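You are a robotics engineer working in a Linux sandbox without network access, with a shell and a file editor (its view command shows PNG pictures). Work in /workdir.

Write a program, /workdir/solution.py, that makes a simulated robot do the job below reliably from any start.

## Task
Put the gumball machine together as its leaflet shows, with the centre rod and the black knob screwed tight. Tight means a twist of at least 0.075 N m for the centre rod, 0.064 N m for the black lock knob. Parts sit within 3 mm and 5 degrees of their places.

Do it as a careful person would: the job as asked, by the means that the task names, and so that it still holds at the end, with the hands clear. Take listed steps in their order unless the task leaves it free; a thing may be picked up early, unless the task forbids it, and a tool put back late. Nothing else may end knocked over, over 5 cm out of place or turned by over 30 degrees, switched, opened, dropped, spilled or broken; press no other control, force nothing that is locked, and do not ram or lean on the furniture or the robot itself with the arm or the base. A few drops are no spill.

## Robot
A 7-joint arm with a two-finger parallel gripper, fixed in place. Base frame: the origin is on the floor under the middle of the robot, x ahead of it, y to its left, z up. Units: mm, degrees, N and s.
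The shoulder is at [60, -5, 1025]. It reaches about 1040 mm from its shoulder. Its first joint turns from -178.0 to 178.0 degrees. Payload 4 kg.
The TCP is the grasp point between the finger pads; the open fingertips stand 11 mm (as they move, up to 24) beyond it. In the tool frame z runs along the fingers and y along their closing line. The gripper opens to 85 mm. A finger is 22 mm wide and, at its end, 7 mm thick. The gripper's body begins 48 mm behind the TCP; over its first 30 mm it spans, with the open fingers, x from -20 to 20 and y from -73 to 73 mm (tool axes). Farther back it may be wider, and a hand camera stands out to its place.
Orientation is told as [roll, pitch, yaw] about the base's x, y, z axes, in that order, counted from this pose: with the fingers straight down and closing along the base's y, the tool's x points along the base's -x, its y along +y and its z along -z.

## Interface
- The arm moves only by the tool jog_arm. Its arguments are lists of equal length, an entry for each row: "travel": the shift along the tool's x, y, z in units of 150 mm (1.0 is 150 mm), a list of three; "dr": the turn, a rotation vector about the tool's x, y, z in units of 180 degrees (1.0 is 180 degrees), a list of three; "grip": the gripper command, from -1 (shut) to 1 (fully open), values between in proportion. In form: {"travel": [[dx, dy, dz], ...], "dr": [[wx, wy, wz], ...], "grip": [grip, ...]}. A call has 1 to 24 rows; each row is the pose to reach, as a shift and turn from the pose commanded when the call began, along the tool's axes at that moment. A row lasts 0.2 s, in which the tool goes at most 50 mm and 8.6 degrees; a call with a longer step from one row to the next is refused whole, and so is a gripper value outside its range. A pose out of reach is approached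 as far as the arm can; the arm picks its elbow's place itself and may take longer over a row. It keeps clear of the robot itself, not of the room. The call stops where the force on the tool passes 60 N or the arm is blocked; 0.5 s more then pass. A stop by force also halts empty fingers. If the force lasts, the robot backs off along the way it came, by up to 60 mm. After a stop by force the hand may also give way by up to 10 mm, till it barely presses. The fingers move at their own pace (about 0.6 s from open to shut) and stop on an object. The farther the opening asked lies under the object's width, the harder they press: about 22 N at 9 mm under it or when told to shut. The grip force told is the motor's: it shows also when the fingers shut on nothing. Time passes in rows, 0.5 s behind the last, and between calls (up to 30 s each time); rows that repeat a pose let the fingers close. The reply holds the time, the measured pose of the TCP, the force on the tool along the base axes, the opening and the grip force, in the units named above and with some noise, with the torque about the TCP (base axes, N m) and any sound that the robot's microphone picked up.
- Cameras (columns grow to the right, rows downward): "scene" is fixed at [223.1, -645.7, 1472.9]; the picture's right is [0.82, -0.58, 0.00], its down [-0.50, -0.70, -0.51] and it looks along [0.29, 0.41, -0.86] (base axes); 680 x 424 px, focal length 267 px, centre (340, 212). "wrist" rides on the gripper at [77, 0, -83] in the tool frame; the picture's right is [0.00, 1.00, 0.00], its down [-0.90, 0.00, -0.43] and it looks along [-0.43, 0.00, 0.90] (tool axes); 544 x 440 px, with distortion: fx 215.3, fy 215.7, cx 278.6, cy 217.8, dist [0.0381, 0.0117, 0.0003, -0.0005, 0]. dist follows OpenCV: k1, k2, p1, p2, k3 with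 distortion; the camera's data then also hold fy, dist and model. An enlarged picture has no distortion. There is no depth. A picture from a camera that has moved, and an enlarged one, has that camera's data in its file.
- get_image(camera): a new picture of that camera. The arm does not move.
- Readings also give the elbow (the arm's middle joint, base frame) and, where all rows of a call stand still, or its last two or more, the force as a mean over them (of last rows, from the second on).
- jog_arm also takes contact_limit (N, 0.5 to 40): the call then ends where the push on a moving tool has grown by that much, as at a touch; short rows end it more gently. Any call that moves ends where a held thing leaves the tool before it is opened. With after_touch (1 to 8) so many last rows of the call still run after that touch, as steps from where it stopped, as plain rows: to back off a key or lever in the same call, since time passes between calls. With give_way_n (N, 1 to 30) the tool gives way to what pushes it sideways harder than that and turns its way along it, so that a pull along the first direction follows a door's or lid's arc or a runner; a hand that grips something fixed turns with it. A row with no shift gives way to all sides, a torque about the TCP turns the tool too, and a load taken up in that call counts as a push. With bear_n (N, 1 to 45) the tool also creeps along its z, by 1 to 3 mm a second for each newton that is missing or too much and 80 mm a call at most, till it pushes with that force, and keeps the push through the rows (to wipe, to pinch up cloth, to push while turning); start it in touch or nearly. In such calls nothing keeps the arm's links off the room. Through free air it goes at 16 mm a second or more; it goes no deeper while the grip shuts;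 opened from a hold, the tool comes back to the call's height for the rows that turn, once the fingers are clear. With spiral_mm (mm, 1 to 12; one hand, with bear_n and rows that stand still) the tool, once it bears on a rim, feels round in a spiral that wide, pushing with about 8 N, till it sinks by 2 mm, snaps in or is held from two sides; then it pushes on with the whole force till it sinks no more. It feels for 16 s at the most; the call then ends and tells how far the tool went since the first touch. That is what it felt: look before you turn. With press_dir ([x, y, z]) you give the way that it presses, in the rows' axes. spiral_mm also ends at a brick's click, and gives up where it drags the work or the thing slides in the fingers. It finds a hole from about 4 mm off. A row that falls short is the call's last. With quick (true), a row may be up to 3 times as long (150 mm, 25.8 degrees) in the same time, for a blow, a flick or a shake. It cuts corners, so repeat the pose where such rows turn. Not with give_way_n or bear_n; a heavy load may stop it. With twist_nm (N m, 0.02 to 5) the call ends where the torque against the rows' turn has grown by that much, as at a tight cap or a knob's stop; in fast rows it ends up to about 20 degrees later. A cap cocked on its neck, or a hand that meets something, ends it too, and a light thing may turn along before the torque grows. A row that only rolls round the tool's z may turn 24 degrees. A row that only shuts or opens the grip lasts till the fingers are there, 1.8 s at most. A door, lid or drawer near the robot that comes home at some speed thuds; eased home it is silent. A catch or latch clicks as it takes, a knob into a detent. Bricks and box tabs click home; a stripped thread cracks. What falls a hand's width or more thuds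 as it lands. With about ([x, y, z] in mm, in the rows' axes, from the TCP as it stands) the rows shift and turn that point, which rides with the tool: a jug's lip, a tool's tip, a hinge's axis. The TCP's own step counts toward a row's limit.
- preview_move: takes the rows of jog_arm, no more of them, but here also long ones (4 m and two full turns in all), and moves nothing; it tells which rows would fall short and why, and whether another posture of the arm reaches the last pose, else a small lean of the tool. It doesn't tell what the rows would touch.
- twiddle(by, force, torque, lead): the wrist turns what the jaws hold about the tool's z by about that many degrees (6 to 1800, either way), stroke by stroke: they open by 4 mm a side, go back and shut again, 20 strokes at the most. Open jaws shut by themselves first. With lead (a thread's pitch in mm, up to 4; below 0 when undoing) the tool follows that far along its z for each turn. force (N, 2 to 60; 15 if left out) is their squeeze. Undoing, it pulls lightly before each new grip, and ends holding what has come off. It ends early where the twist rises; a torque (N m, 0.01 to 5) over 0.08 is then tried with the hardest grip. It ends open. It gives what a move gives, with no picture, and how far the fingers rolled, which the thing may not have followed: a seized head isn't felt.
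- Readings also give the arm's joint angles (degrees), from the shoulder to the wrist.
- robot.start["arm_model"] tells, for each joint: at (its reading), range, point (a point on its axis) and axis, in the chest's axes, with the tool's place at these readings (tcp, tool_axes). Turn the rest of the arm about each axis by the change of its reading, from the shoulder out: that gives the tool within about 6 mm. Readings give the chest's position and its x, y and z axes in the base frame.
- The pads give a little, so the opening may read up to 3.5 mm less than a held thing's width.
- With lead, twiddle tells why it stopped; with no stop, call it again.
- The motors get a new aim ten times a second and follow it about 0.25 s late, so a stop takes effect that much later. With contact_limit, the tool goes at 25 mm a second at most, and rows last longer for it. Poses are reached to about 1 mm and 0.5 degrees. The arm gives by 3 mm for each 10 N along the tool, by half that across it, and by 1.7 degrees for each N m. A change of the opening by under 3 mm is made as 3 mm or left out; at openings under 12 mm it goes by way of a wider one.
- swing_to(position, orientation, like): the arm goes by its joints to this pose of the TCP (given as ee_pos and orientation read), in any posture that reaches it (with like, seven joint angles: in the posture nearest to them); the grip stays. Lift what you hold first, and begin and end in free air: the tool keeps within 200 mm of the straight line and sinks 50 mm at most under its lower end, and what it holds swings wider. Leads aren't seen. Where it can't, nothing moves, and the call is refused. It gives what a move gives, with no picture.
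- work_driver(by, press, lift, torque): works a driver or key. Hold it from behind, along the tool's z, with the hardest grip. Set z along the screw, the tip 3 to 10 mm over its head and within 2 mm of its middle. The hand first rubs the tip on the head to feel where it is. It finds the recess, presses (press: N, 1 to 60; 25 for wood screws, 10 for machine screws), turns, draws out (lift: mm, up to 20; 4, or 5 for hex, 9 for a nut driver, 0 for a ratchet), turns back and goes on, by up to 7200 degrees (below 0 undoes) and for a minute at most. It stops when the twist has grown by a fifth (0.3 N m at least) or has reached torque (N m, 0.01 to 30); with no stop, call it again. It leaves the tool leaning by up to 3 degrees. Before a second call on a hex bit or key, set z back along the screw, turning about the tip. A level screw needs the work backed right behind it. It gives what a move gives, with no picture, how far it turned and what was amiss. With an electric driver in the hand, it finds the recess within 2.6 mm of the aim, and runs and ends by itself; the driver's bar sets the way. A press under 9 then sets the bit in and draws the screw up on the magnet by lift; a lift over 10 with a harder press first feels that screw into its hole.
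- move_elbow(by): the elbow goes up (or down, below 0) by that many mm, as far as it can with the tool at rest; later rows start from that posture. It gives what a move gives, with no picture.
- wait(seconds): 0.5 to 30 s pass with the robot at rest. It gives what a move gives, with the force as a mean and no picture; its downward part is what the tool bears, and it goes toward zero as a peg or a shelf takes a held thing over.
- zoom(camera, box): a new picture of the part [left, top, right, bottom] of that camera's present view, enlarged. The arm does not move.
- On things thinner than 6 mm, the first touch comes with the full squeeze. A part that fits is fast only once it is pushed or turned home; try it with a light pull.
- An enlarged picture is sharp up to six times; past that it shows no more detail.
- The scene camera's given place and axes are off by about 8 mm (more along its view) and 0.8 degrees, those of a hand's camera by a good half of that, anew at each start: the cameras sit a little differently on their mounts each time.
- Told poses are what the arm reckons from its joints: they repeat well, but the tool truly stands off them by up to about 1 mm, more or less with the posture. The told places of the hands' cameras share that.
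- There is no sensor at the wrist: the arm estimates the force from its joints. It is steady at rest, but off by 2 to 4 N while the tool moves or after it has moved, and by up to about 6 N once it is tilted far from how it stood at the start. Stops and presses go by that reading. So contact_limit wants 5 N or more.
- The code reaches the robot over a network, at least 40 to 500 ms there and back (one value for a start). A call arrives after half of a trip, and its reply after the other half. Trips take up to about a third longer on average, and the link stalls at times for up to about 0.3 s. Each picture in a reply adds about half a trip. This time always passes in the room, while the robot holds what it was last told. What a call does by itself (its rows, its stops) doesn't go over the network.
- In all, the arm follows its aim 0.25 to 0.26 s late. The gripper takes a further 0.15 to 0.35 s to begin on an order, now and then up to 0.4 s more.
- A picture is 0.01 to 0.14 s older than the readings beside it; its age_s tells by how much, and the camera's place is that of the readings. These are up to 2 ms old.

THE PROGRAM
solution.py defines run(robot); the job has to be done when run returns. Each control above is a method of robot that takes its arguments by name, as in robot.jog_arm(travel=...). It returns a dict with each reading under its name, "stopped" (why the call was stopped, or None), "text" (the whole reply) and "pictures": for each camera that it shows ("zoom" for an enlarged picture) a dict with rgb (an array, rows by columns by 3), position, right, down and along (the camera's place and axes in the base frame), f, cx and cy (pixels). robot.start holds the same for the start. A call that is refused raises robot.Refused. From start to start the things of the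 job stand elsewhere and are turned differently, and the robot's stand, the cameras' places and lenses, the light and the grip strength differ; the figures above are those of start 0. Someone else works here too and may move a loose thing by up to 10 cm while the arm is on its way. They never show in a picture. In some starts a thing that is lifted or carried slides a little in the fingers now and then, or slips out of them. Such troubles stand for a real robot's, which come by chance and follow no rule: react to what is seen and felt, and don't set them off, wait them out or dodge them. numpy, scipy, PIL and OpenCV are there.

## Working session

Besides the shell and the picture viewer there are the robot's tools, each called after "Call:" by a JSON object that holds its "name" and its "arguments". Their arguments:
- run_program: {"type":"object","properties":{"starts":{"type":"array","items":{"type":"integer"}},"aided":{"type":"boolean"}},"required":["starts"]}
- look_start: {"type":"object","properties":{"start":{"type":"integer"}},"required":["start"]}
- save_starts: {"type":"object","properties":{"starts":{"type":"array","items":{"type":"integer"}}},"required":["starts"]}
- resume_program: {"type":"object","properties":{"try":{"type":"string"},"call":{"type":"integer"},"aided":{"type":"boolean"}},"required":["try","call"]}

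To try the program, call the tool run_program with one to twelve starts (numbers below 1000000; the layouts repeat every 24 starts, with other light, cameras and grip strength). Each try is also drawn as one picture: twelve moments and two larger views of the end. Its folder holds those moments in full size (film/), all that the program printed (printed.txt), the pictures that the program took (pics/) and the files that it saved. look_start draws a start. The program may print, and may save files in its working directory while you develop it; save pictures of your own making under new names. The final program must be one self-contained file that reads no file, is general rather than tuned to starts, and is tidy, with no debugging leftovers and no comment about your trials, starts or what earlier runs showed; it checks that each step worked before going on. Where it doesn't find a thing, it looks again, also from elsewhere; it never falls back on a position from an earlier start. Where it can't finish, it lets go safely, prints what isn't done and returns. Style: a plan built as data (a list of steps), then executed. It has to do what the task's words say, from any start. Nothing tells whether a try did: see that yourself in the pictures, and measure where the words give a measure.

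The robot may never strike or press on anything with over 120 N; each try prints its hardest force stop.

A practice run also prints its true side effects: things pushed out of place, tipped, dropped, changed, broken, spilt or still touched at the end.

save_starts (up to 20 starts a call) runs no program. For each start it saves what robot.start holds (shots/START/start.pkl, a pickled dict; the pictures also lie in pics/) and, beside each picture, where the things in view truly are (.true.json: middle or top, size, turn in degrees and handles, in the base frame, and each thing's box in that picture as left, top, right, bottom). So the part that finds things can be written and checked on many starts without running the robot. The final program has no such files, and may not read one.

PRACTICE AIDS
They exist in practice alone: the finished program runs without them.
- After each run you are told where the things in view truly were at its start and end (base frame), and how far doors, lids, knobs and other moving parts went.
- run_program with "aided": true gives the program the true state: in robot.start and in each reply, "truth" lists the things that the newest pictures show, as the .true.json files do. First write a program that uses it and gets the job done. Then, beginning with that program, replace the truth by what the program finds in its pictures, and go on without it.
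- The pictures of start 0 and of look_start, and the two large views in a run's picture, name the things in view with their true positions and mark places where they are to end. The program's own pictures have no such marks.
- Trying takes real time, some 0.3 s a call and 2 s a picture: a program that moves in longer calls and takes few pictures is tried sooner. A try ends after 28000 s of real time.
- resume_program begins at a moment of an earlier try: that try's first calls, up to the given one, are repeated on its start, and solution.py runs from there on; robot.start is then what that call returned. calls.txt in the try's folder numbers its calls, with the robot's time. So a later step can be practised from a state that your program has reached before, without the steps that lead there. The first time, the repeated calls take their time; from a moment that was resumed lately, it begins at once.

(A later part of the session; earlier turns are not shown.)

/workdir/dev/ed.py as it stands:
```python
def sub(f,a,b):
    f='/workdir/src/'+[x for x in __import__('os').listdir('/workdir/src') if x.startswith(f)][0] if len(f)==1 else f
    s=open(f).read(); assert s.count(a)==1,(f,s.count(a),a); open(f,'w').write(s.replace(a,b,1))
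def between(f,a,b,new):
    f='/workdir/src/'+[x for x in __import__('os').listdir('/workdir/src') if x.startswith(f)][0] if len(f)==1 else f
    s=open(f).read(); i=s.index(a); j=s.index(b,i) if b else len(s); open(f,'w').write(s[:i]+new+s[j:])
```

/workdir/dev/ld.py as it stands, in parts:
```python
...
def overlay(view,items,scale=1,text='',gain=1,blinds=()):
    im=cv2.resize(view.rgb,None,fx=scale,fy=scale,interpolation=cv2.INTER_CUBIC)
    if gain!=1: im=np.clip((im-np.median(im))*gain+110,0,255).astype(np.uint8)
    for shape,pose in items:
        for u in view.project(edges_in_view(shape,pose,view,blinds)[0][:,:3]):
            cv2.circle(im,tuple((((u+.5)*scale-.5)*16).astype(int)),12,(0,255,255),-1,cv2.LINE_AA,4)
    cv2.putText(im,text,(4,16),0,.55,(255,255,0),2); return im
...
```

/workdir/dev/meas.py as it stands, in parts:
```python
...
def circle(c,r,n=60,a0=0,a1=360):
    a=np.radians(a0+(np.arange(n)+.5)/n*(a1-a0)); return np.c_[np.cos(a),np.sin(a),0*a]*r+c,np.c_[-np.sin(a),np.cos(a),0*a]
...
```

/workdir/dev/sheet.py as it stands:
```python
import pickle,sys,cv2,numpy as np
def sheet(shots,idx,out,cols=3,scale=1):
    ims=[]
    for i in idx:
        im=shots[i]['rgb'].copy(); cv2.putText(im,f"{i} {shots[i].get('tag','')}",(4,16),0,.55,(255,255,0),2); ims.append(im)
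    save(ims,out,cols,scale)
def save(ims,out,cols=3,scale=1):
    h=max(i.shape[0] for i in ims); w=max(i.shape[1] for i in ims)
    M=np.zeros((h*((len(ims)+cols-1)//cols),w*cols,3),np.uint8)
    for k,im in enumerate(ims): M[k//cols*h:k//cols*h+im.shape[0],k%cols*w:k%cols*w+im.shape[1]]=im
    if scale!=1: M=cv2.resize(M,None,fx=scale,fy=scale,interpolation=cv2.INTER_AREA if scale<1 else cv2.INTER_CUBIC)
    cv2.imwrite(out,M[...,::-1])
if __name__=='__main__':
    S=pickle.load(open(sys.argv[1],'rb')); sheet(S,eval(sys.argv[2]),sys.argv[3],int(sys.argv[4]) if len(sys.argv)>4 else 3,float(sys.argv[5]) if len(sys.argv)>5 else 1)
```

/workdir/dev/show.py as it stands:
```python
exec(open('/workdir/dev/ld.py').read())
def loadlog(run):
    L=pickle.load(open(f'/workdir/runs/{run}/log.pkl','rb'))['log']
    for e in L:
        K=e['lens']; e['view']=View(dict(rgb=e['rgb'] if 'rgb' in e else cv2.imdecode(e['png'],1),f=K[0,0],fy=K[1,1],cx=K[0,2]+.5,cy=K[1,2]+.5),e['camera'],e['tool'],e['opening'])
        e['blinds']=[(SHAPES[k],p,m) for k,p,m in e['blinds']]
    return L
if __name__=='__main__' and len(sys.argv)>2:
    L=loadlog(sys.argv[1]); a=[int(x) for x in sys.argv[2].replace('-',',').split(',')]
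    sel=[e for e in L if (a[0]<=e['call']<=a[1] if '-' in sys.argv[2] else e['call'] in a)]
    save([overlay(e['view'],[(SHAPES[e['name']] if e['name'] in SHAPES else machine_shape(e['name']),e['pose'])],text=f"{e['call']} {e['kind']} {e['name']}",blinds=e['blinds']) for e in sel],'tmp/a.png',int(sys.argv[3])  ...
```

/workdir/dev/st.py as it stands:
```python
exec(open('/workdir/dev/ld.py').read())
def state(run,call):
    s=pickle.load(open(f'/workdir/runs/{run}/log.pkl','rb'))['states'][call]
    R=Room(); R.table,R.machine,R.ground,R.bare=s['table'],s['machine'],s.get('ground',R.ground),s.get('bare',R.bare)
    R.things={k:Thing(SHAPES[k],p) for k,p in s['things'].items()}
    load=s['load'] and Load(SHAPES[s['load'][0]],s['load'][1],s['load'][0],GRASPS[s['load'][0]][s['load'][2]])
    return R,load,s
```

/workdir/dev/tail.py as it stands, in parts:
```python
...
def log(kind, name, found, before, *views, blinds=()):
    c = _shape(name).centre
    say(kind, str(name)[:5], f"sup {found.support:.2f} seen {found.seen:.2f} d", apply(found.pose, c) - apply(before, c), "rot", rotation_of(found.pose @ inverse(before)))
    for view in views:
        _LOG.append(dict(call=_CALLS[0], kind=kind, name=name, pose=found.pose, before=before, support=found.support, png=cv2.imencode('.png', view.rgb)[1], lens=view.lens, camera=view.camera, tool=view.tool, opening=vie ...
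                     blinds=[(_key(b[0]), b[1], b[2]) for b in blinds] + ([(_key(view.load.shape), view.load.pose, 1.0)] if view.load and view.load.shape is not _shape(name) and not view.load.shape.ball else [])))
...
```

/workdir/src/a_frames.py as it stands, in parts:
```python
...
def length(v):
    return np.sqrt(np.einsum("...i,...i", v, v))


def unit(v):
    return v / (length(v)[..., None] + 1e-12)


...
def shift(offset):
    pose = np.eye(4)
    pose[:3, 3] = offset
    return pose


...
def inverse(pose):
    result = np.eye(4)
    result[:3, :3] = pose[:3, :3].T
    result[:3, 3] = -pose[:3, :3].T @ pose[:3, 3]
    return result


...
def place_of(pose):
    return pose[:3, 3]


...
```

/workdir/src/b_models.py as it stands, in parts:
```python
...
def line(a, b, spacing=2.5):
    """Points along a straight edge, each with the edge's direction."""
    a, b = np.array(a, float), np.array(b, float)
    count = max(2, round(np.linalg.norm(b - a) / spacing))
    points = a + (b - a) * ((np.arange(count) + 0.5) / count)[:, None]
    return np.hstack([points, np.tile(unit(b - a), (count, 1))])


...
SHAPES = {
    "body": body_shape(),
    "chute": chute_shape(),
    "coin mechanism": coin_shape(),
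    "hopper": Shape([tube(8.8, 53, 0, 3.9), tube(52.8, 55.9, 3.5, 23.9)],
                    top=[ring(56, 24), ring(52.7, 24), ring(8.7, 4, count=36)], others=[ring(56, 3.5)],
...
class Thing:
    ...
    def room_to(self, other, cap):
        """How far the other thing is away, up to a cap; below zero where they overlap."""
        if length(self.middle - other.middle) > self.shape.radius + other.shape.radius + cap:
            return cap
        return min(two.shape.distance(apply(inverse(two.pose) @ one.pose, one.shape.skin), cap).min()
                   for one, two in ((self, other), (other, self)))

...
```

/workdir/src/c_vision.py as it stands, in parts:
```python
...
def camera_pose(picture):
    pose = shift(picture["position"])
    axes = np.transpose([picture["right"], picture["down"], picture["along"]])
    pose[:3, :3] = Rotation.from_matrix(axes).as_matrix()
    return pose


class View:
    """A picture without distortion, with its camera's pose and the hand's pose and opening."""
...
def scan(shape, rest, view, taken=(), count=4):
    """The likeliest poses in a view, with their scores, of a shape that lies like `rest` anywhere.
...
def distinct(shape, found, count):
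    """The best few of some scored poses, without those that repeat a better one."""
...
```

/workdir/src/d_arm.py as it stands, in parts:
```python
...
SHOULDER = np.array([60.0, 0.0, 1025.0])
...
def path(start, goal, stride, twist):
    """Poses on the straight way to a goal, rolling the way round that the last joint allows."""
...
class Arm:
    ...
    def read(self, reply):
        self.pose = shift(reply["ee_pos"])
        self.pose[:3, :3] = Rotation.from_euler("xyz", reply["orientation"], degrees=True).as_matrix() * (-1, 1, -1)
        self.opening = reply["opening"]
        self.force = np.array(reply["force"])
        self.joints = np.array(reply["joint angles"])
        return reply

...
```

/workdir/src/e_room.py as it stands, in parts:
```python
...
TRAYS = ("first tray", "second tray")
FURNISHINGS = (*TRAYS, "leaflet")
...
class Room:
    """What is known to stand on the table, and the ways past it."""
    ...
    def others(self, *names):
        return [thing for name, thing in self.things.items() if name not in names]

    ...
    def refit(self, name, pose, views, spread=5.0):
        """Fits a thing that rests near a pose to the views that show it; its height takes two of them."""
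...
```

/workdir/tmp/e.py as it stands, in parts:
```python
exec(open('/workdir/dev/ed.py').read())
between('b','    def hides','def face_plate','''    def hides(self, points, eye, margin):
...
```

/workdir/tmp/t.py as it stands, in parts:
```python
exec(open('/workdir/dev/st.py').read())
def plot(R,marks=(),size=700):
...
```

Call:
{"name": "run_program", "arguments": {"starts": [10,12,13,14,15,4]}}

```text
start 10: the program ran to its end; ended at 1025 s after 371 calls; force stops 0; side effects: none; picture: runs/027_start10/film.png
truly, at the start (base frame, mm): red machine body middle [378.0, -445.0, 804.0], turned -150.0 degrees; gumball chute middle [283.0, -341.0, 757.0], turned -81.0 degrees; coin mechanism middle [231.0, -509.0, 767.0], turned -135.0 degrees; red hopper middle [474.0, -179.0, 756.0], turned -133.0 degrees; white dosing wheel middle [200.0, -648.0, 755.0], turned -135.0 degrees; silver brush plate middle [111.0, -554.0, 751.0], turned -135.0 degrees; clear globe middle [584.0, -282.0, 796.0], turned -133.0 degrees; red globe lid middle [303.0, -581.0, 757.0], turned -135.0 degrees; centre rod middle [486.0, -347.0, 812.0], turned -133.0 degrees; black lock knob middle [402.0, -287.0, 753.0], turned -31.0 degrees; grey parts tray middle [202.0, -576.0, 748.0], turned -135.0 degrees
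truly, at the end (base frame, mm): red machine body middle [378.0, -445.0, 804.0], turned -150.0 degrees; gumball chute middle [348.0, -393.0, 769.0], turned -150.0 degrees; coin mechanism middle [348.0, -393.0, 810.0], turned -150.0 degrees; red hopper middle [380.0, -447.0, 847.0], turned -164.0 degrees; white dosing wheel middle [379.0, -447.0, 850.0], turned -150.0 degrees; silver brush plate middle [379.0, -447.0, 856.0], turned -150.0 degrees; clear globe middle [380.0, -447.0, 903.0], turned -164.0 degrees; red globe lid middle [379.0, -448.0, 962.0], turned -134.0 degrees; black lock knob middle [379.0, -447.0, 986.0], turned -41.0 degrees; grey parts tray middle [201.0, -576.0, 748.0], turned -135.0 degrees
truly, parts that move: drawer lock key turns from 0 (shut) to 90 (open) degrees: 0 at the start, 0 to 0 on the way, 0 at the end
The machine is put together.
FINISHED
real 1618 cpu 74 MB 204

start 12: the program ran to its end; ended at 1019 s after 400 calls; force stops 0; side effects: none; picture: runs/027_start12/film.png
truly, at the start (base frame, mm): red machine body middle [352.0, -553.0, 804.0], turned 50.0 degrees; gumball chute middle [255.0, -464.0, 757.0], turned -63.0 degrees; coin mechanism middle [164.0, -568.0, 767.0], turned 104.0 degrees; red hopper middle [443.0, -299.0, 756.0], turned -135.0 degrees; white dosing wheel middle [202.0, -796.0, 755.0], turned -84.0 degrees; silver brush plate middle [76.0, -660.0, 751.0], turned -135.0 degrees; clear globe middle [571.0, -422.0, 796.0], turned -150.0 degrees; red globe lid middle [270.0, -659.0, 758.0], turned 103.0 degrees; centre rod middle [448.0, -467.0, 812.0], turned -135.0 degrees; black lock knob middle [374.0, -386.0, 753.0], turned -39.0 degrees; grey parts tray middle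 [166.0, -682.0, 748.0], turned -135.0 degrees; grey parts tray middle [476.0, -390.0, 749.0], turned -135.0 degrees
truly, at the end (base frame, mm): red machine body middle [347.0, -563.0, 804.0], turned -160.0 degrees; gumball chute middle [326.0, -507.0, 769.0], turned -160.0 degrees; coin mechanism middle [326.0, -507.0, 810.0], turned -160.0 degrees; red hopper middle [348.0, -566.0, 847.0], turned -161.0 degrees; white dosing wheel middle [347.0, -566.0, 850.0], turned -39.0 degrees; silver brush plate middle [348.0, -566.0, 856.0], turned -160.0 degrees; clear globe middle [348.0, -566.0, 903.0], turned -160.0 degrees; red globe lid middle [348.0, -566.0, 962.0], turned 137.0 degrees; centre rod middle [348.0, -566.0, 923.0], turned -146.0 degrees; black lock knob middle [348.0, -566.0, 986.0], turned -106.0 degrees; grey parts tray middle [476.0, -390.0, 749.0], turned -135.0 degrees
truly, parts that move: drawer lock key turns from 0 (shut) to 90 (open) degrees: 0 at the start, 0 to 0 on the way, 0 at the end
[39] shove 1.9 [  0. -10.   0.] -160.2 0.0
[71] aside chute [ 217.9 -492.7  739.9] False
The machine is put together.
FINISHED
real 1665 cpu 64 MB 206

start 13: the program ran to its end; ended at 1049 s after 384 calls; force stops 0; side effects: none; picture: runs/027_start13/film.png
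truly, at the start (base frame, mm): red machine body middle [314.0, -525.0, 804.0], turned -141.0 degrees; gumball chute middle [237.0, -388.0, 757.0], turned 136.0 degrees; coin mechanism middle [160.0, -580.0, 767.0], turned -135.0 degrees; red hopper middle [403.0, -249.0, 756.0], turned -135.0 degrees; white dosing wheel middle [114.0, -720.0, 755.0], turned -53.0 degrees; silver brush plate middle [40.0, -624.0, 751.0], turned -135.0 degrees; clear globe middle [494.0, -364.0, 796.0], turned -143.0 degrees; red globe lid middle [277.0, -672.0, 758.0], turned 60.0 degrees; centre rod middle [410.0, -418.0, 812.0], turned -135.0 degrees; black lock knob middle [288.0, -298.0, 753.0], turned -72.0 degrees; grey parts tray middle [438.0, -340.0, 749.0], turned -135.0 degrees; orange t-shirt middle [674.0, -190.0, 766.0], its own corners (two of the hem, then the upper outer ends) [[692.0, -183.0, 741.0], [627.0, -166.0, 741.0], [586.0, -156.0, 745.0], [772.0, -195.0, 741.0]], the middle of its top edge [592.0, -109.0, 741.0], 24% lying open
truly, at the end (base frame, mm): red machine body middle [314.0, -525.0, 804.0], turned -141.0 degrees; gumball chute middle [276.0, -478.0, 769.0], turned -141.0 degrees; coin mechanism middle [277.0, -478.0, 810.0], turned -141.0 degrees; red hopper middle [316.0, -527.0, 847.0], turned -156.0 degrees; white dosing wheel middle [315.0, -527.0, 850.0], turned -21.0 degrees; silver brush plate middle [316.0, -528.0, 856.0], turned -142.0 degrees; clear globe middle [316.0, -527.0, 903.0], turned -150.0 degrees; red globe lid middle [316.0, -528.0, 962.0], turned 69.0 degrees; black lock knob middle [316.0, -527.0, 986.0], turned -96.0 degrees; grey parts tray middle [131.0, -647.0, 748.0], turned -135.0 degrees
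[160] STOP jog_arm stopped in row 5: the held thing left the tool; the commande F [1.4, -1.0, -2.1] J [-82  60  11  33  -8  80 -10]
Setback: the arm stopped on its way (stopped in row 5: the held thing left the tool; the commanded pose is now the measured one).
Setback: the dosing wheel is not where it was.
The machine is put together.
FINISHED
real 1656 cpu 59 MB 205

start 14: the program ran to its end; ended at 1368 s after 546 calls; force stops 0; side effects: none; picture: runs/027_start14/film.png
truly, at the start (base frame, mm): red machine body middle [241.0, -458.0, 804.0], turned 41.0 degrees; gumball chute middle [231.0, -626.0, 761.0], turned -15.0 degrees; coin mechanism middle [143.0, -540.0, 766.0], turned -2.0 degrees; red hopper middle [415.0, -263.0, 756.0], turned -140.0 degrees; white dosing wheel middle [183.0, -714.0, 755.0], turned -147.0 degrees; silver brush plate middle [7.0, -607.0, 751.0], turned 19.0 degrees; clear globe middle [511.0, -378.0, 796.0], turned -140.0 degrees; red globe lid middle [383.0, -572.0, 753.0], turned -128.0 degrees; centre rod middle [406.0, -431.0, 812.0], turned -140.0 degrees; black lock knob middle [378.0, -390.0, 753.0], turned -126.0 degrees; orange t-shirt middle [674.0, -190.0, 766.0], its own corners (two of the hem, then the upper outer ends) [[692.0, -183.0, 741.0], [627.0, -166.0, 741.0], [586.0, -156.0, 745.0], [772.0, -195.0, 741.0]], the middle of its top edge [592.0, -109.0, 741.0], 24% lying open; grey parts tray middle [441.0, -356.0, 749.0], turned -140.0 degrees
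truly, at the end (base frame, mm): red machine body middle [239.0, -441.0, 804.0], turned -178.0 degrees; gumball chute middle [238.0, -381.0, 769.0], turned -178.0 degrees; coin mechanism middle [238.0, -381.0, 810.0], turned -178.0 degrees; red hopper middle [239.0, -444.0, 847.0], turned -171.0 degrees; white dosing wheel middle [239.0, -444.0, 850.0], turned -178.0 degrees; silver brush plate middle [238.0, -444.0, 856.0], turned -179.0 degrees; clear globe middle [240.0, -445.0, 903.0], turned -169.0 degrees; red globe lid middle [239.0, -444.0, 962.0], turned -144.0 degrees; black lock knob middle [239.0, -444.0, 986.0], turned -153.0 degrees; grey parts tray middle [126.0, -632.0, 748.0], turned -134.0 degrees
truly, parts that move: drawer lock key turns from 0 (shut) to 90 (open) degrees: 0 at the start, 0 to 0 on the way, 0 at the end
[35] shove 1.9 [ 0. 10.  0.] 175.6 0.0
[68] aside chute [ 110.7 -653.   743.6] False
[141] aside coin mechanism [ 110.7 -653.   743.6] False
[175] aside coin mechanism [ 110.7 -653.   743.6] True
Setback: the coin mechanism cannot be seated as it is held.
[309] STOP jog_arm stopped in row 4: the held thing left the tool; the commande F [-1.1, -1.8, -1.0] J [-93  49   5  63  -4  68 -64]
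Setback: the arm stopped on its way (stopped in row 4: the held thing left the tool; the commanded pose is now the measured one).
Setback: the brush plate does not sit right.
The machine is put together.
FINISHED
real 2001 cpu 99 MB 207

start 15: the program ran to its end; ended at 598 s after 385 calls; force stops 0; side effects: none; picture: runs/027_start15/film.png
truly, at the start (base frame, mm): red machine body middle [473.0, -470.0, 804.0], turned -133.0 degrees; gumball chute middle [370.0, -390.0, 757.0], turned -90.0 degrees; coin mechanism middle [294.0, -448.0, 766.0], turned -178.0 degrees; red hopper middle [579.0, -208.0, 756.0], turned -136.0 degrees; white dosing wheel middle [365.0, -713.0, 755.0], turned 14.0 degrees; silver brush plate middle [240.0, -593.0, 751.0], turned -134.0 degrees; clear globe middle [684.0, -315.0, 796.0], turned -136.0 degrees; red globe lid middle [405.0, -581.0, 757.0], turned 21.0 degrees; centre rod middle [583.0, -376.0, 812.0], turned -136.0 degrees; black lock knob middle [618.0, -418.0, 753.0], turned 44.0 degrees
truly, at the end (base frame, mm): red machine body middle [473.0, -470.0, 804.0], turned -133.0 degrees; gumball chute middle [349.0, -334.0, 748.0], turned -143.0 degrees; coin mechanism middle [294.0, -448.0, 766.0], turned -178.0 degrees; red hopper middle [579.0, -208.0, 756.0], turned -136.0 degrees; white dosing wheel middle [365.0, -713.0, 755.0], turned 14.0 degrees; silver brush plate middle [240.0, -593.0, 751.0], turned -134.0 degrees; clear globe middle [684.0, -315.0, 796.0], turned -136.0 degrees; red globe lid middle [405.0, -581.0, 757.0], turned 21.0 degrees; centre rod middle [583.0, -376.0, 812.0], turned -136.0 degrees; black lock knob middle [618.0, -418.0, 753.0], turned 44.0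 degrees
[73] STOP jog_arm stopped in row 8: the held thing left the tool; the commande F [1.0, -1.4, 0.1] J [-41  30  15 104 -19  34  26]
Setback: the arm stopped on its way (stopped in row 8: the held thing left the tool; the commanded pose is now the measured one).
Setback: the chute was not found.
Setback: the chute was not found.
Setback: the chute was not found.
Setback: the chute was not found.
Setback: the chute was not found.
Not done: fit the chute; fit the coin mechanism; fit the hopper; fit the dosing wheel; fit the brush plate; fit the centre rod; fit the globe; fit the lid; fit the knob.
FINISHED
real 869 cpu 152 MB 206

start 4: the program ran to its end; ended at 172 s after 61 calls; force stops 0; side effects: none; picture: runs/027_start4/film.png
truly, at the start (base frame, mm): red machine body middle [452.0, -517.0, 804.0], turned -143.0 degrees; gumball chute middle [250.0, -519.0, 761.0], turned -134.0 degrees; coin mechanism middle [355.0, -415.0, 762.0], turned 109.0 degrees; red hopper middle [550.0, -242.0, 756.0], turned 38.0 degrees; white dosing wheel middle [282.0, -718.0, 755.0], turned -134.0 degrees; silver brush plate middle [192.0, -624.0, 751.0], turned -134.0 degrees; clear globe middle [687.0, -361.0, 796.0], turned -40.0 degrees; red globe lid middle [384.0, -649.0, 757.0], turned -134.0 degrees; centre rod middle [548.0, -421.0, 812.0], turned -135.0 degrees; black lock knob middle [416.0, -313.0, 753.0], turned 118.0 degrees
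truly, at the end (base frame, mm): red machine body middle [452.0, -517.0, 804.0], turned -143.0 degrees; gumball chute middle [250.0, -519.0, 761.0], turned -134.0 degrees; coin mechanism middle [355.0, -415.0, 762.0], turned 109.0 degrees; red hopper middle [550.0, -242.0, 756.0], turned 38.0 degrees; white dosing wheel middle [282.0, -718.0, 755.0], turned -134.0 degrees; silver brush plate middle [192.0, -624.0, 751.0], turned -134.0 degrees; clear globe middle [687.0, -361.0, 796.0], turned -40.0 degrees; red globe lid middle [384.0, -649.0, 757.0], turned -134.0 degrees; centre rod middle [548.0, -421.0, 812.0], turned -135.0 degrees; black lock knob middle [416.0, -313.0, 753.0], turned 118.0 degrees; grey parts tray middle [576.0, -343.0, 749.0], turned -135.0 degrees
truly, parts that move: drawer lock key turns from 0 (shut) to 90 (open) degrees: 0 at the start, 0 to 0 on the way, 0 at the end
Setback: there is no room to work on the body.
Setback: there is no room to work on the body.
Setback: there is no room to work on the body.
Setback: there is no room to work on the body.
Setback: there is no room to work on the body.
Setback: there is no room to work on the body.
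Not done: make room around the body; fit the chute; fit the coin mechanism; fit the hopper; fit the dosing wheel; fit the brush plate; fit the centre rod; fit the globe; fit the lid; fit the knob.
FINISHED
real 507 cpu 296 MB 203
```

```bash
cd /workdir; dev/L 027_start4 | head -20; dev/L 025_start4 0 70; dev/L 027_start13 140 200; dev/L 027_start14 30 200;  dev/L 027_start14 295 380; dev/L 027_start15 40 100
```

```text
[2] swing_to [-52  19   1  69   0  92   0]
[4] body body sup 0.70 seen 1.00 d [0. 0. 0.] rot [0. 0. 0.]
[19] calibrated 0.6 [76.2 69.6 70.4 69.7 64.5 65.2]
[60] workability inf
[60] SETBACK there is no room to work on the body
[60] workability inf
[60] SETBACK there is no room to work on the body
[60] workability inf
[60] SETBACK there is no room to work on the body
[60] workability inf
[60] SETBACK there is no room to work on the body
[60] workability inf
[60] SETBACK there is no room to work on the body
[60] workability inf
[60] SETBACK there is no room to work on the body
---
[2] swing_to [-52  19   1  69   0  92   0]
[4] body body sup 0.69 seen 1.00 d [0. 0. 0.] rot [0. 0. 0.]
[35] workability 1.5
[35] == chute
[39] sight chute sup 0.57 seen 1.00 d [-0.5 -0.8 -0.7] rot [-1.5 -2.  -1. ]
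[39] grasp 0.6 roll 31.8 tilt 19.0
[42] sight chute sup 0.78 seen 1.00 d [ 0.9 -0.4  0. ] rot [-0.   0.1  0.1]
[48] closed -0.1 off [-0.1 -0.6 -0.3] False
[50] held chute sup 0.73 seen 0.96 d [-0.1 -0.1  0.8] rot [-0.3  0.1 -0.1]
[52] mark body sup 0.62 seen 1.00 d [-0.  -0.9  0. ] rot [ 0.  0. -0.]
[54] held chute sup 0.76 seen 0.96 d [ 0. -0.  0.] rot [-0.1  0.4 -0. ]
[62] down to -0.4 force [ 0.3 -0.5  0.9]
[68] sight chute sup 0.72 seen 0.70 d [-0.9  0.3 -0.4] rot [-1.7 -1.3 -0.5]
[68] rests [ 0.8  0.3 -0.8] 2.2 -0.4
[68] == coin mechanism
---
[144] sight hoppe sup 0.66 seen 0.94 d [0.4 0.6 0.3] rot [ 0.1 -0.4 -0. ]
[144] rests [-1.   0.3  0.2] 0.4 0.0
[144] == dosing wheel
[148] sight dosin sup 0.81 seen 1.00 d [ 0.2 -0.1  1.4] rot [ 0.2 -0.6 -0. ]
[148] grasp 1.0 roll -12.6 tilt 8.0
[151] sight dosin sup 0.74 seen 0.93 d [-0.2 -0.1 -0. ] rot [-0.  0. -0.]
[157] closed -0.7 off [-0.2  0.2  0.2] False
[159] held dosin sup 0.69 seen 0.76 d [-0.3 -0.1 -0.1] rot [-0.1  0.1 -0. ]
[160] STOP jog_arm stopped in row 5: the held thing left the tool; the commande F [1.4, -1.0, -2.1] J [-82  60  11  33  -8  80 -10
[160] SETBACK the arm stopped on its way (stopped in row 5: the held thing left the tool; the commanded pose is now the measured o
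[161] == dosing wheel
[169] sight dosin sup 0.81 seen 1.00 d [ 0.   0.2 -0.1] rot [ 0.1  0.4 -0.1]
[169] grasp 1.0 roll -12.0 tilt 8.0
[172] sight dosin sup 0.05 seen 0.93 d [ 0.9 -4.5  0. ] rot [-0.2  0.1 -5. ]
[172] SETBACK the dosing wheel is not where it was
[172] == dosing wheel
[180] sight dosin sup 0.79 seen 1.00 d [ 0.  -0.2  0.1] rot [-0.   0.1 -0. ]
[180] grasp 1.6 roll -1.1 tilt 8.0
[183] sight dosin sup 0.74 seen 0.91 d [-0.8 -0.2 -0. ] rot [-0.1  0.1 -0.1]
[189] closed 0.4 off [-0.1  0.2  0.3] False
[191] held dosin sup 0.68 seen 0.77 d [-0.1  0.1 -0.2] rot [0.2 0.1 0.1]
[193] mark body sup 0.80 seen 1.00 d [0. 0. 0.] rot [-0.  0. -0.]
[195] held dosin sup 0.71 seen 0.76 d [ 0.  -0.   0.1] rot [-0.1 -0.  -0.1]
---
[35] workability inf
[35] shove 1.9 [ 0. 10.  0.] 175.6 0.0
[38] mark body sup 0.47 seen 1.00 d [ 0.1 -0.3 -0. ] rot [-0.  0.  0.]
[44] closed 0.1 off [-0.1 -0.1 -0.1] False
[45] slid [-0.4 -1.8  0.1] [ 2.1 -6.2 -5.3]
[47] shoved [ 0.8  2.1 10.5] [  0.5  -3.1 -13.3]
[58] fronts [63.6 48.4 52.4 51.6]
[58] machine 0 sup 0.64 seen 1.00 d [-0.3  0.   0. ] rot [-0.  -0.   6.2]
[58] workability 0.6
[58] == chute
[63] sight chute sup 0.53 seen 1.00 d [ 0.1  1.8 -3.1] rot [13.2 -3.9  0.1]
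[68] sight chute sup 0.55 seen 1.00 d [-2.2  1.2  1.9] rot [ 1.1 -0.1 -0.5]
[68] aside chute [ 110.7 -653.   743.6] False
[71] sight chute sup 0.78 seen 0.94 d [0.4 0.4 0. ] rot [0.6 1.2 0.4]
[77] closed -0.9 off [ 0.4 -0.6  0.4] False
[79] held chute sup 0.69 seen 0.71 d [-1.1 -0.1  0.6] rot [-0.3 -0.  -0.2]
[81] held chute sup 0.44 seen 0.71 d [-1.2 -0.  -0.8] rot [ 0.3 -0.3  0.3]
[93] sight chute sup 0.58 seen 1.00 d [-0.7  1.9 -3.3] rot [-6.5 -1.5  0.2]
[93] grasp 1.6 roll 0.6 tilt 14.0
[96] sight chute sup 0.75 seen 1.00 d [-0.1 -0.1  0. ] rot [ 1.4  0.4 -0.6]
[102] closed 0.1 off [-0.1 -0.   0.3] False
[104] held chute sup 0.65 seen 1.00 d [-0.2 -0.3  0.2] rot [ 0.4  0.4 -0.8]
[106] mark body sup 0.52 seen 1.00 d [-1.2  0.3 -0. ] rot [-0. -0.  0.]
[108] held chute sup 0.61 seen 1.00 d [-0.1  0.1 -0.1] rot [0.4 0.2 0.1]
[116] down to 2.2 force [ 0.1 -2.2  0.8]
[118] held chute sup 0.57 seen 1.00 d [ 0.1 -1.  -2.7] rot [0.1 0.1 0.1]
[126] down to -0.5 force [ 0.9 -2.   2.9]
[132] sight chute sup 0.65 seen 0.64 d [ 0.   0.5 -1.4] rot [-0.2 -0.3 -0.4]
[132] rests [ 1.  -1.4 -1.9] 0.3 -0.5
[132] == coin mechanism
[137] sight coin  sup 0.48 seen 1.00 d [-2.1 -0.2  3.2] rot [-2.   0.1 -0.1]
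[141] sight coin  sup 0.52 seen 1.00 d [ 0.3  0.1 -0.4] rot [ 0.5  0.2 -0.1]
[141] aside coin mechanism [ 110.7 -653.   743.6] False
[144] sight coin  sup 0.68 seen 1.00 d [1.  0.1 0. ] rot [ 0.4 -0.6  0.2]
[150] closed -0.9 off [-0.1  0.3  0.3] False
[152] held coin  sup 0.69 seen 0.70 d [-0.5  0.7 -0.2] rot [ 0.   0.2 -0.4]
[155] held coin  sup 0.66 seen 0.65 d [ 0.8  0.2 -1.1] rot [-0.4 -0.3  0.4]
[167] sight coin  sup 0.45 seen 1.00 d [-1.   4.5 -1.1] rot [-6.5 -1.4 -0.7]
[167] grasp 0.1 roll -0.4 tilt 19.0
[170] sight coin  sup 0.69 seen 1.00 d [ 0.1 -1.6  0.2] rot [-0.6 -0.   0.3]
[173] closed 0.1 off [ 0.2 -0.9  0.2] False
[175] held coin  sup 0.70 seen 0.95 d [0.4 0.  0.1] rot [-0.   0.1 -0.5]
[175] aside coin mechanism [ 110.7 -653.   743.6] True
[177] held coin  sup 0.67 seen 0.95 d [ 0.   0.  -0.1] rot [-0.  -0.2  0. ]
[188] sight coin  sup 0.42 seen 1.00 d [-0.   1.6 -1.9] rot [-9.8 -1.5  0.9]
[188] SETBACK the coin mechanism cannot be seated as it is held
[188] == coin mechanism
[192] sight coin  sup 0.52 seen 1.00 d [0.2 1.3 1. ] rot [ 5.5  0.4 -1.2]
[192] grasp 0.1 roll -0.2 tilt 19.0
[195] sight coin  sup 0.68 seen 1.00 d [ 0.3 -1.   0.1] rot [-2.  -0.1  1. ]
---
[296] sight brush sup 0.65 seen 1.00 d [-1.4 -1.2  0.7] rot [ 0.8 -1.   1.3]
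[296] grasp 0.6 roll -64.9 tilt 0.0
[299] sight brush sup 0.60 seen 0.95 d [ 0.2 -0.2 -0. ] rot [-0.9  0.1 -1.4]
[305] closed 0.8 off [-0.4  0.2 -0.4] False
[307] held brush sup 0.56 seen 0.89 d [0.  0.2 0.3] rot [-0.2  0.1 -0.1]
[309] STOP jog_arm stopped in row 4: the held thing left the tool; the commande F [-1.1, -1.8, -1.0] J [-93  49   5  63  -4  68 -6
[309] SETBACK the arm stopped on its way (stopped in row 4: the held thing left the tool; the commanded pose is now the measured o
[310] == brush plate
[318] sight brush sup 0.71 seen 1.00 d [-1.3  0.4  0. ] rot [0.2 0.1 1.2]
[318] grasp 0.6 roll -64.3 tilt 0.0
[321] sight brush sup 0.59 seen 0.95 d [ 0.2 -0.7 -0. ] rot [-0.6  0.4 -1.4]
[327] closed 0.8 off [-0.6  0.9  0.2] False
[329] held brush sup 0.55 seen 0.90 d [-0.1  0.9  0.1] rot [-0.2  0.1  0.2]
[332] mark body sup 0.74 seen 1.00 d [-0.3 -0.   0. ] rot [-0.  0. -0.]
[335] held brush sup 0.48 seen 0.88 d [ 0.3 -0.  -0.7] rot [-0.   0.5  0.6]
[343] down to 0.2 force [-1.3 -3.3  4. ]
[344] held brush sup 0.51 seen 0.89 d [-0.   0.   0.3] rot [0.1 0.1 1.3]
[351] sight brush sup 0.56 seen 1.00 d [-1.   0.2  0.4] rot [ 0.3 -0.3  4.7]
[351] rests [1.2 0.5 0.8] 0.5 5.6
[358] fronts [54.2 43.2 53.7 49. ]
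[358] machine 4 sup 0.54 seen 0.77 d [-0.2 -0.6 -0. ] rot [ 0.   0.  -0.3]
[362] sight brush sup 0.61 seen 1.00 d [ 0.8 -1.1 -1.2] rot [0.9 0.1 2.5]
[362] rests [ 0.1  1.  -0.4] 1.3 8.4
[368] fronts [52.9 41.9 52.7 47.9]
[368] machine 4 sup 0.53 seen 0.77 d [-0.1 -0.  -0. ] rot [ 0.  0. -0.]
[368] SETBACK the brush plate does not sit right
[368] == brush plate
[372] sight brush sup 0.61 seen 1.00 d [0.  0.2 0.5] rot [0.4 0.4 0.5]
[372] grasp 0.0 roll 3.1 tilt 0.0
[375] sight brush sup 0.60 seen 0.94 d [-0.  -0.2 -0. ] rot [-1.6 -0.3 -0.5]
---
[57] workability 0.2
[57] == chute
[61] sight chute sup 0.65 seen 1.00 d [ 1.1  1.7 -2.7] rot [-0.2 -0.1  0. ]
[61] grasp 0.8 roll 63.4 tilt 14.0
[64] sight chute sup 0.75 seen 1.00 d [-0.1  0.3 -0. ] rot [ 0.1 -0.4 -0. ]
[69] closed 0.0 off [ 0.2 -0.  -0.1] False
[71] held chute sup 0.73 seen 1.00 d [-0.2  0.1  0.2] rot [-0.   0.2  0.1]
[73] STOP jog_arm stopped in row 8: the held thing left the tool; the commande F [1.0, -1.4, 0.1] J [-41  30  15 104 -19  34  26]
[73] SETBACK the arm stopped on its way (stopped in row 8: the held thing left the tool; the commanded pose is now the measured on
[74] == chute
---
```

```bash
cd /workdir; rm -f tmp/a.png; cat > dev/plot.py <<'E'
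exec(open('/workdir/dev/st.py').read())
def plot(R,marks=(),size=700):
    c=R.things['body'].middle
    im=np.full((size,size,3),255,np.uint8)
    px=lambda p:(int(size/2-(p[1]-c[1])*.8),int(size/2-(p[0]-c[0])*.8))
    for p in R.ground[R.bare>0]: cv2.circle(im,px(p),1,(190,230,190),-1)
    for k,t in R.things.items():
        for p in t.points: cv2.circle(im,px(p),0,(0,0,0),-1)
        cv2.putText(im,k[:6],px(t.middle),0,.4,(0,0,255),1)
    for p in marks: cv2.circle(im,px(p),2,(255,0,0),-1)
    cv2.line(im,px(c),px(c+unit((SHOULDER-c)*(1,1,0))*300),(200,200,0),1)
    return im
if __name__=='__main__' and len(sys.argv)>1:
    ims=[]
    for a in sys.argv[1:]:
        run,_,c=a.partition(':')
        S=pickle.load(open(f'/workdir/runs/{run}/log.pkl','rb'))['states']
        ims.append(plot(state(run,int(c) if c else list(S)[0])[0]))
    save(ims,'tmp/a.png',2)
E
python3 dev/plot.py 027_start4 027_start15; dev/L 027_start14 195 215; dev/L 027_start14 375 420
```

```text
[195] sight coin  sup 0.68 seen 1.00 d [ 0.3 -1.   0.1] rot [-2.  -0.1  1. ]
[201] closed 0.1 off [0.5 0.4 0.9] False
[203] held coin  sup 0.70 seen 0.95 d [ 0.7 -0.  -0.4] rot [-0.6  0.2 -0.3]
[205] mark body sup 0.48 seen 1.00 d [-0.6  0.2 -0. ] rot [-0. -0.  0.]
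[207] held coin  sup 0.59 seen 0.95 d [ 0.1 -0.3 -0.8] rot [ 2.5 -0.3 -0.2]
[215] down to -0.3 force [ 0.4 -2.   3.5]
---
[375] sight brush sup 0.60 seen 0.94 d [-0.  -0.2 -0. ] rot [-1.6 -0.3 -0.5]
[381] closed -0.4 off [0.3 0.6 0.4] False
[383] held brush sup 0.52 seen 0.73 d [0.5 1.1 0.1] rot [ 0.  -0.1  0.2]
[385] mark body sup 0.70 seen 1.00 d [-0.5  0.9  0. ] rot [ 0.  0. -0.]
[387] held brush sup 0.50 seen 0.73 d [-0.  -0.   0.1] rot [-0.4 -0.  -0. ]
[395] down to 0.2 force [ 0.1 -2.4  3.9]
[396] held brush sup 0.51 seen 0.73 d [ 0.  -0.   0.1] rot [ 0.2 -0.2 -0.2]
[402] sight brush sup 0.58 seen 1.00 d [ 0.2  0.5 -0.7] rot [0.3 0.5 0.6]
[402] rests [ 0.5 -0.9 -0.4] 0.5 0.7
[402] == centre rod
[406] sight centr sup 0.38 seen 1.00 d [-0.6 -1.1 -0.8] rot [ 0.3 -0.3 -0. ]
[406] grasp 0.0 roll 6.6 tilt 0.0
[409] sight centr sup 0.54 seen 1.00 d [0.7 0.7 0. ] rot [-0.5 -0.1 -0. ]
[416] closed 0.1 off [ 0.6 -0.   0.3] False
[418] held centr sup 0.53 seen 0.72 d [0.6 0.3 0.9] rot [-0.7  0.4 -0. ]
[420] mark body sup 0.75 seen 1.00 d [0.6 0.8 0. ] rot [-0.  0.  0.]
---
```

View /workdir/tmp/a.png

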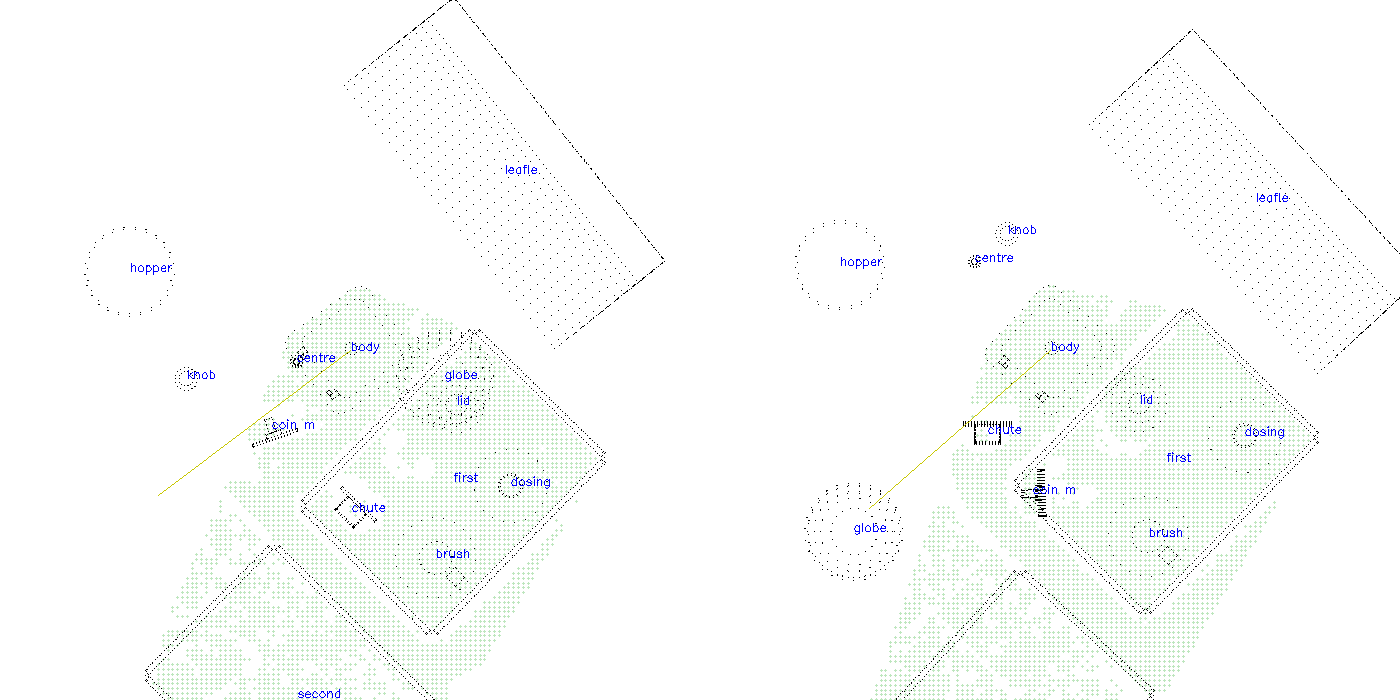

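```bash
cd /workdir; rm -f tmp/a.png; cat > dev/vw.py <<'E'
exec(open('/workdir/dev/st.py').read().replace("exec(open('/workdir/dev/ld.py').read())","exec(open('/workdir/dev/show.py').read().split('if __name__')[0])"))
def _pic(run,call):
    f=glob.glob(f'/workdir/runs/{run}/pics/{call+1:03d}_zoom.json')
    if not f: return None
    d=json.load(open(f[0])); d['rgb']=cv2.imread(f[0][:-4]+'png')[...,::-1].copy(); return d
def views_of(run,a,b,opening=85):
    D=pickle.load(open(f'/workdir/runs/{run}/log.pkl','rb')); e=D['log'][0]; mount=list(D['states'].values())[0]['mount']
    told=inverse(e['tool'])@camera_pose(_pic(run,e['call'])); out=[]
    for c in range(a,b+1):
        p=_pic(run,c)
        if p:
            tool=camera_pose(p)@inverse(told); v=View(p,tool@mount,tool,opening); v.call=c; out.append(v)
    return out
E
cat > tmp/t.py <<'E'
exec(open('/workdir/dev/vw.py').read())
ims=[]
for run in ('027_start4','027_start15'):
    V=views_of(run,20,25); print([v.call for v in V]); V=V[:2]
    R0=state(run,list(pickle.load(open(f'/workdir/runs/{run}/log.pkl','rb'))['states'])[0])[0]
    R=Room(); R.table=R0.table; R.things={k:R0.things[k] for k in ('body','first tray')}
    name='second tray'; shape=SHAPES[name]; rest=shift(Z*R.table); taken=R.others(name)
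    g=distinct(shape,[x for v in V for x in scan(shape,rest,v,taken)],6)
    for s,p in g:
        f=R.refit(name,p,V); print(round(s,2),place_of(f.pose),round(f.support,2),round(f.seen,2),[round(Thing(shape,f.pose).room_to(t,0),1) for t in taken])
    ims+=[overlay(v,[(shape,R0.things[k].pose) for k in TRAYS]) for v in V]
save(ims,'tmp/a.png',2)
E
python3 tmp/t.py
```

```text
[20, 24]
0.16 [ 464.38 -433.14  740.61] 0.34 0.27 [np.float64(-3.8), np.float64(-2.4)]
0.16 [ 437.38 -601.08  740.61] 0.33 0.32 [np.float64(-3.8), np.float64(-3.4)]
0.15 [ 541.45 -571.98  740.61] 0.26 0.39 [np.float64(-3.8), np.float64(-3.5)]
0.15 [ 565.18 -506.13  740.61] 0.26 0.39 [np.float64(-3.8), np.float64(0.0)]
0.15 [ 424.61 -447.    740.61] 0.27 0.35 [np.float64(-0.0), np.float64(-1.3)]
0.14 [ 491.62 -607.37  740.61] 0.2 0.34 [np.float64(-3.8), np.float64(-3.5)]
[23]
0.18 [ 563.5  -504.55  740.05] 0.5 0.23 [np.float64(-0.5), np.float64(-2.3)]
0.12 [ 560.19 -447.93  740.05] 0.52 0.25 [np.float64(-0.4), np.float64(-3.5)]
0.11 [ 484.72 -378.26  740.05] 0.44 0.2 [np.float64(-3.8), np.float64(-3.5)]
0.09 [ 553.3  -510.3   740.05] 0.15 0.3 [np.float64(-3.8), np.float64(-3.5)]
```

View /workdir/tmp/a.png

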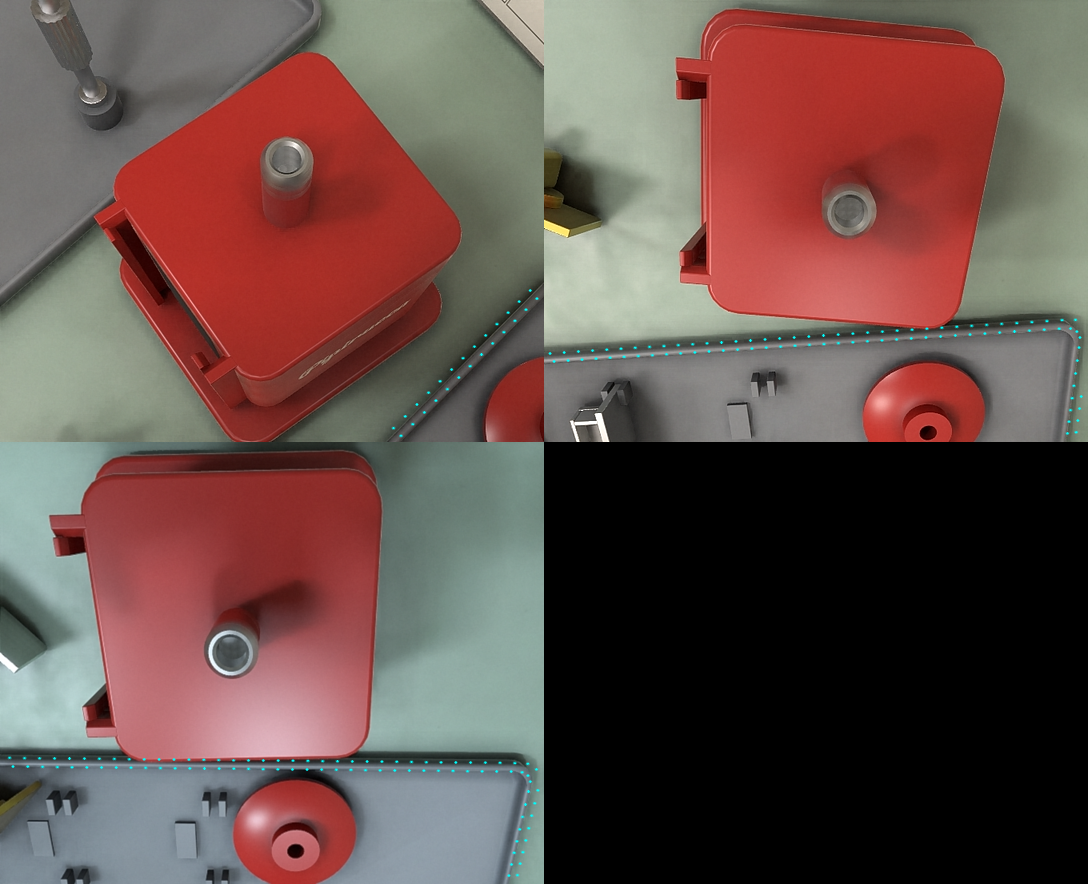

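```bash
cd /workdir; rm -f tmp/a.png; python3 - <<'E'
exec(open('/workdir/dev/ed.py').read())
between('/workdir/dev/vw.py','def _pic','def views_of','''def _pic(run,call):
    calls=[int(l.split()[0]) for l in open(f'/workdir/runs/{run}/calls.txt') if l.split()[-1]=='zoom']
    if call not in calls: return None
    f=sorted(glob.glob(f'/workdir/runs/{run}/pics/*_zoom.json'),key=lambda f:int(f.split('/')[-1].split('_')[0]))[calls.index(call)]
    d=json.load(open(f)); d['rgb']=cv2.imread(f[:-4]+'png')[...,::-1].copy(); return d
''')
E
python3 tmp/t.py
```

```text
[21, 23]
0.5 [ 575.32 -340.52  740.61] 0.42 1.0 [np.float64(0.0), 0]
0.46 [  20.79 -452.18  740.61] 0.43 0.76 [0, np.float64(0.0)]
0.42 [  57.96 -487.64  740.61] 0.33 0.92 [0, np.float64(-3.5)]
0.38 [318.71 -55.25 740.61] 0.3 0.53 [0, 0]
0.37 [ 563.57 -507.97  740.61] 0.23 1.0 [np.float64(-3.8), np.float64(0.0)]
0.35 [ 504.13 -267.63  740.61] 0.27 0.96 [np.float64(0.0), 0]
[21, 23, 25]
0.47 [ 612.23 -295.33  740.05] 0.4 1.0 [np.float64(0.0), 0]
0.41 [ 100.69 -455.77  740.05] 0.33 0.93 [0, np.float64(0.0)]
0.4 [  54.72 -414.48  740.05] 0.43 0.78 [0, np.float64(0.0)]
0.36 [   0.51 -415.39  740.05] 0.47 0.58 [0, np.float64(0.0)]
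0.32 [ 424.87 -773.67  740.05] 0.17 1.0 [0, np.float64(-3.0)]
0.32 [ 173.11 -530.24  740.05] 0.22 0.96 [0, np.float64(-3.4)]
```

View /workdir/tmp/a.png

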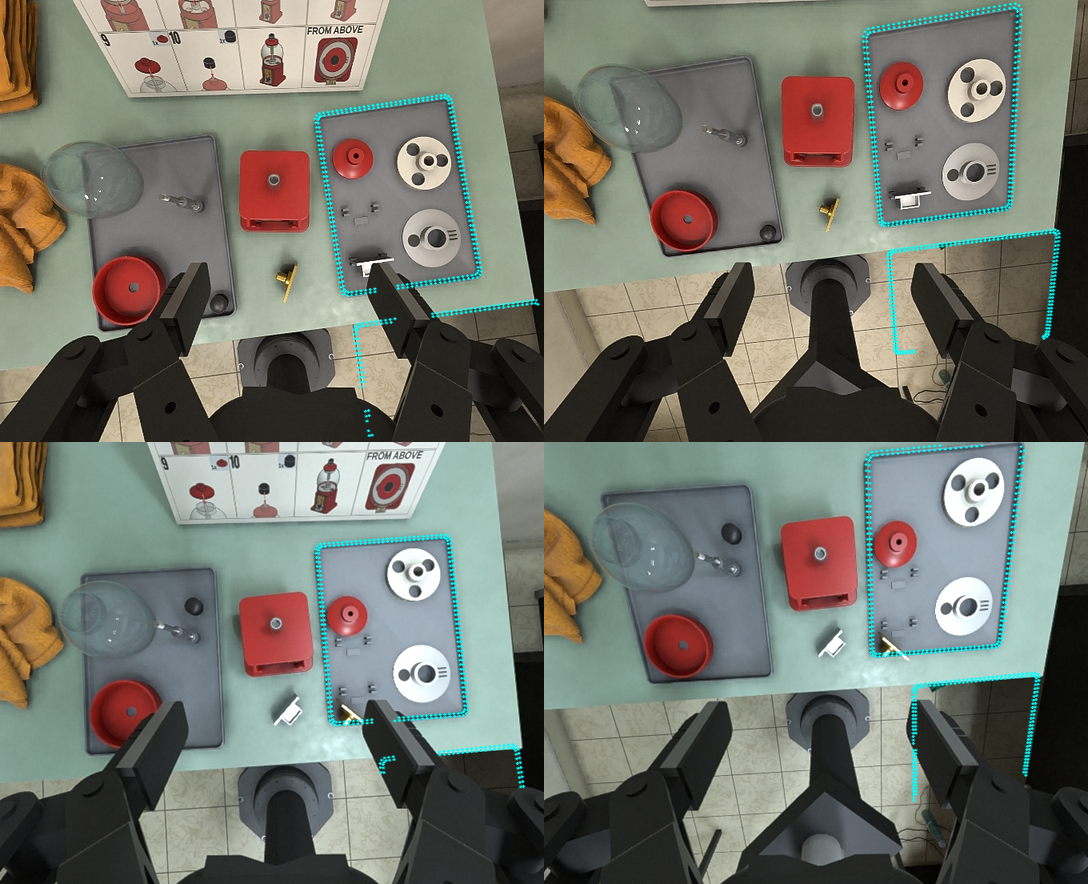

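```bash
cd /workdir; cat > tmp/t.py <<'E'
exec(open('/workdir/dev/vw.py').read())
import os
runs=[os.path.basename(d) for d in sorted(glob.glob('/workdir/runs/02[567]_*'))][int(sys.argv[1])::2]
for run in runs:
    D=pickle.load(open(f'/workdir/runs/{run}/log.pkl','rb'))
    if 'states' not in D: continue
    V=views_of(run,3,27)[7:9]
    R0=state(run,list(D['states'])[0])[0]
    R=Room(); R.table=R0.table; R.things={k:R0.things[k] for k in ('body',)}
    out=[]
    for name in FURNISHINGS:
        shape=SHAPES[name]; rest=shift(Z*R.table); taken=R.others(name)
        g=distinct(shape,[x for v in V for x in scan(shape,rest,v,taken)],6)
        F=[R.refit(name,p,V) for s,p in g]
        F=[f for f in F if f.seen>.4 and all(Thing(shape,f.pose).room_to(t,0)>-3.4 for t in taken)]
        F=sorted(F,key=lambda f:-f.merit); best=F[0]; R.things[name]=Thing(shape,best.pose)
        F=[best]+[f for f in F if length(place_of(f.pose-best.pose))>15]
        out.append(' '.join(f"{f.merit:.0f}/{f.support:.2f}/{length(place_of(f.pose-R.things['body'].pose)):.0f}" for f in F[:2]))
    print(run,' | '.join(out),flush=True)
E
python3 tmp/t.py 0 > tmp/o0 & python3 tmp/t.py 1 > tmp/o1; wait; cat tmp/o0 tmp/o1
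```

```text
025_start1 200/0.55/202 128/0.40/227 | 128/0.40/227 41/0.25/407 | 92/0.71/212 28/0.29/273
025_start4 181/0.48/209 142/0.42/216 | 142/0.42/216 91/0.44/440 | 86/0.72/192 28/0.85/470
025_start8 179/0.47/220 115/0.36/271 | 109/0.37/234 62/0.35/409 | 117/0.66/164 71/0.50/273
026_start11 173/0.46/206 123/0.38/272 | 80/0.31/229 74/0.40/435 | 106/0.62/215 47/0.43/256
026_start6 177/0.49/228 119/0.39/296 | 100/0.35/227 68/0.43/522 | 111/0.61/158 64/0.54/305
026_start9 190/0.54/212 166/0.46/220 | 166/0.46/220 90/0.43/420 | 77/0.68/225 45/0.37/240
027_start12 188/0.52/220 143/0.43/206 | 143/0.43/206 73/0.43/434 | 87/0.67/219 26/0.80/461
027_start14 179/0.55/203 123/0.40/244 | 114/0.36/229 44/0.28/480 | 55/0.38/156 52/0.72/308
027_start4 177/0.47/208 143/0.42/216 | 143/0.42/216 88/0.43/439 | 101/0.72/192
025_start3 213/0.53/235 161/0.45/200 | 161/0.45/200 62/0.31/405 | 83/0.70/224 58/0.44/246
025_start5 180/0.48/208 114/0.36/221 | 113/0.37/227 48/0.28/406 | 78/0.67/211 38/0.36/250
026_start7 155/0.47/218 114/0.37/213 | 114/0.37/213 40/0.25/387 | 77/0.68/245 24/0.25/256
027_start10 186/0.49/214 129/0.41/223 | 129/0.41/223 93/0.47/434 | 79/0.68/217 50/0.44/247
027_start13 214/0.57/214 153/0.44/280 | 119/0.39/227 77/0.30/94 | 119/0.73/184 20/0.39/491
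027_start15 222/0.56/198 136/0.40/223 | 136/0.40/223 98/0.43/425 | 79/0.67/216 66/0.46/231
```

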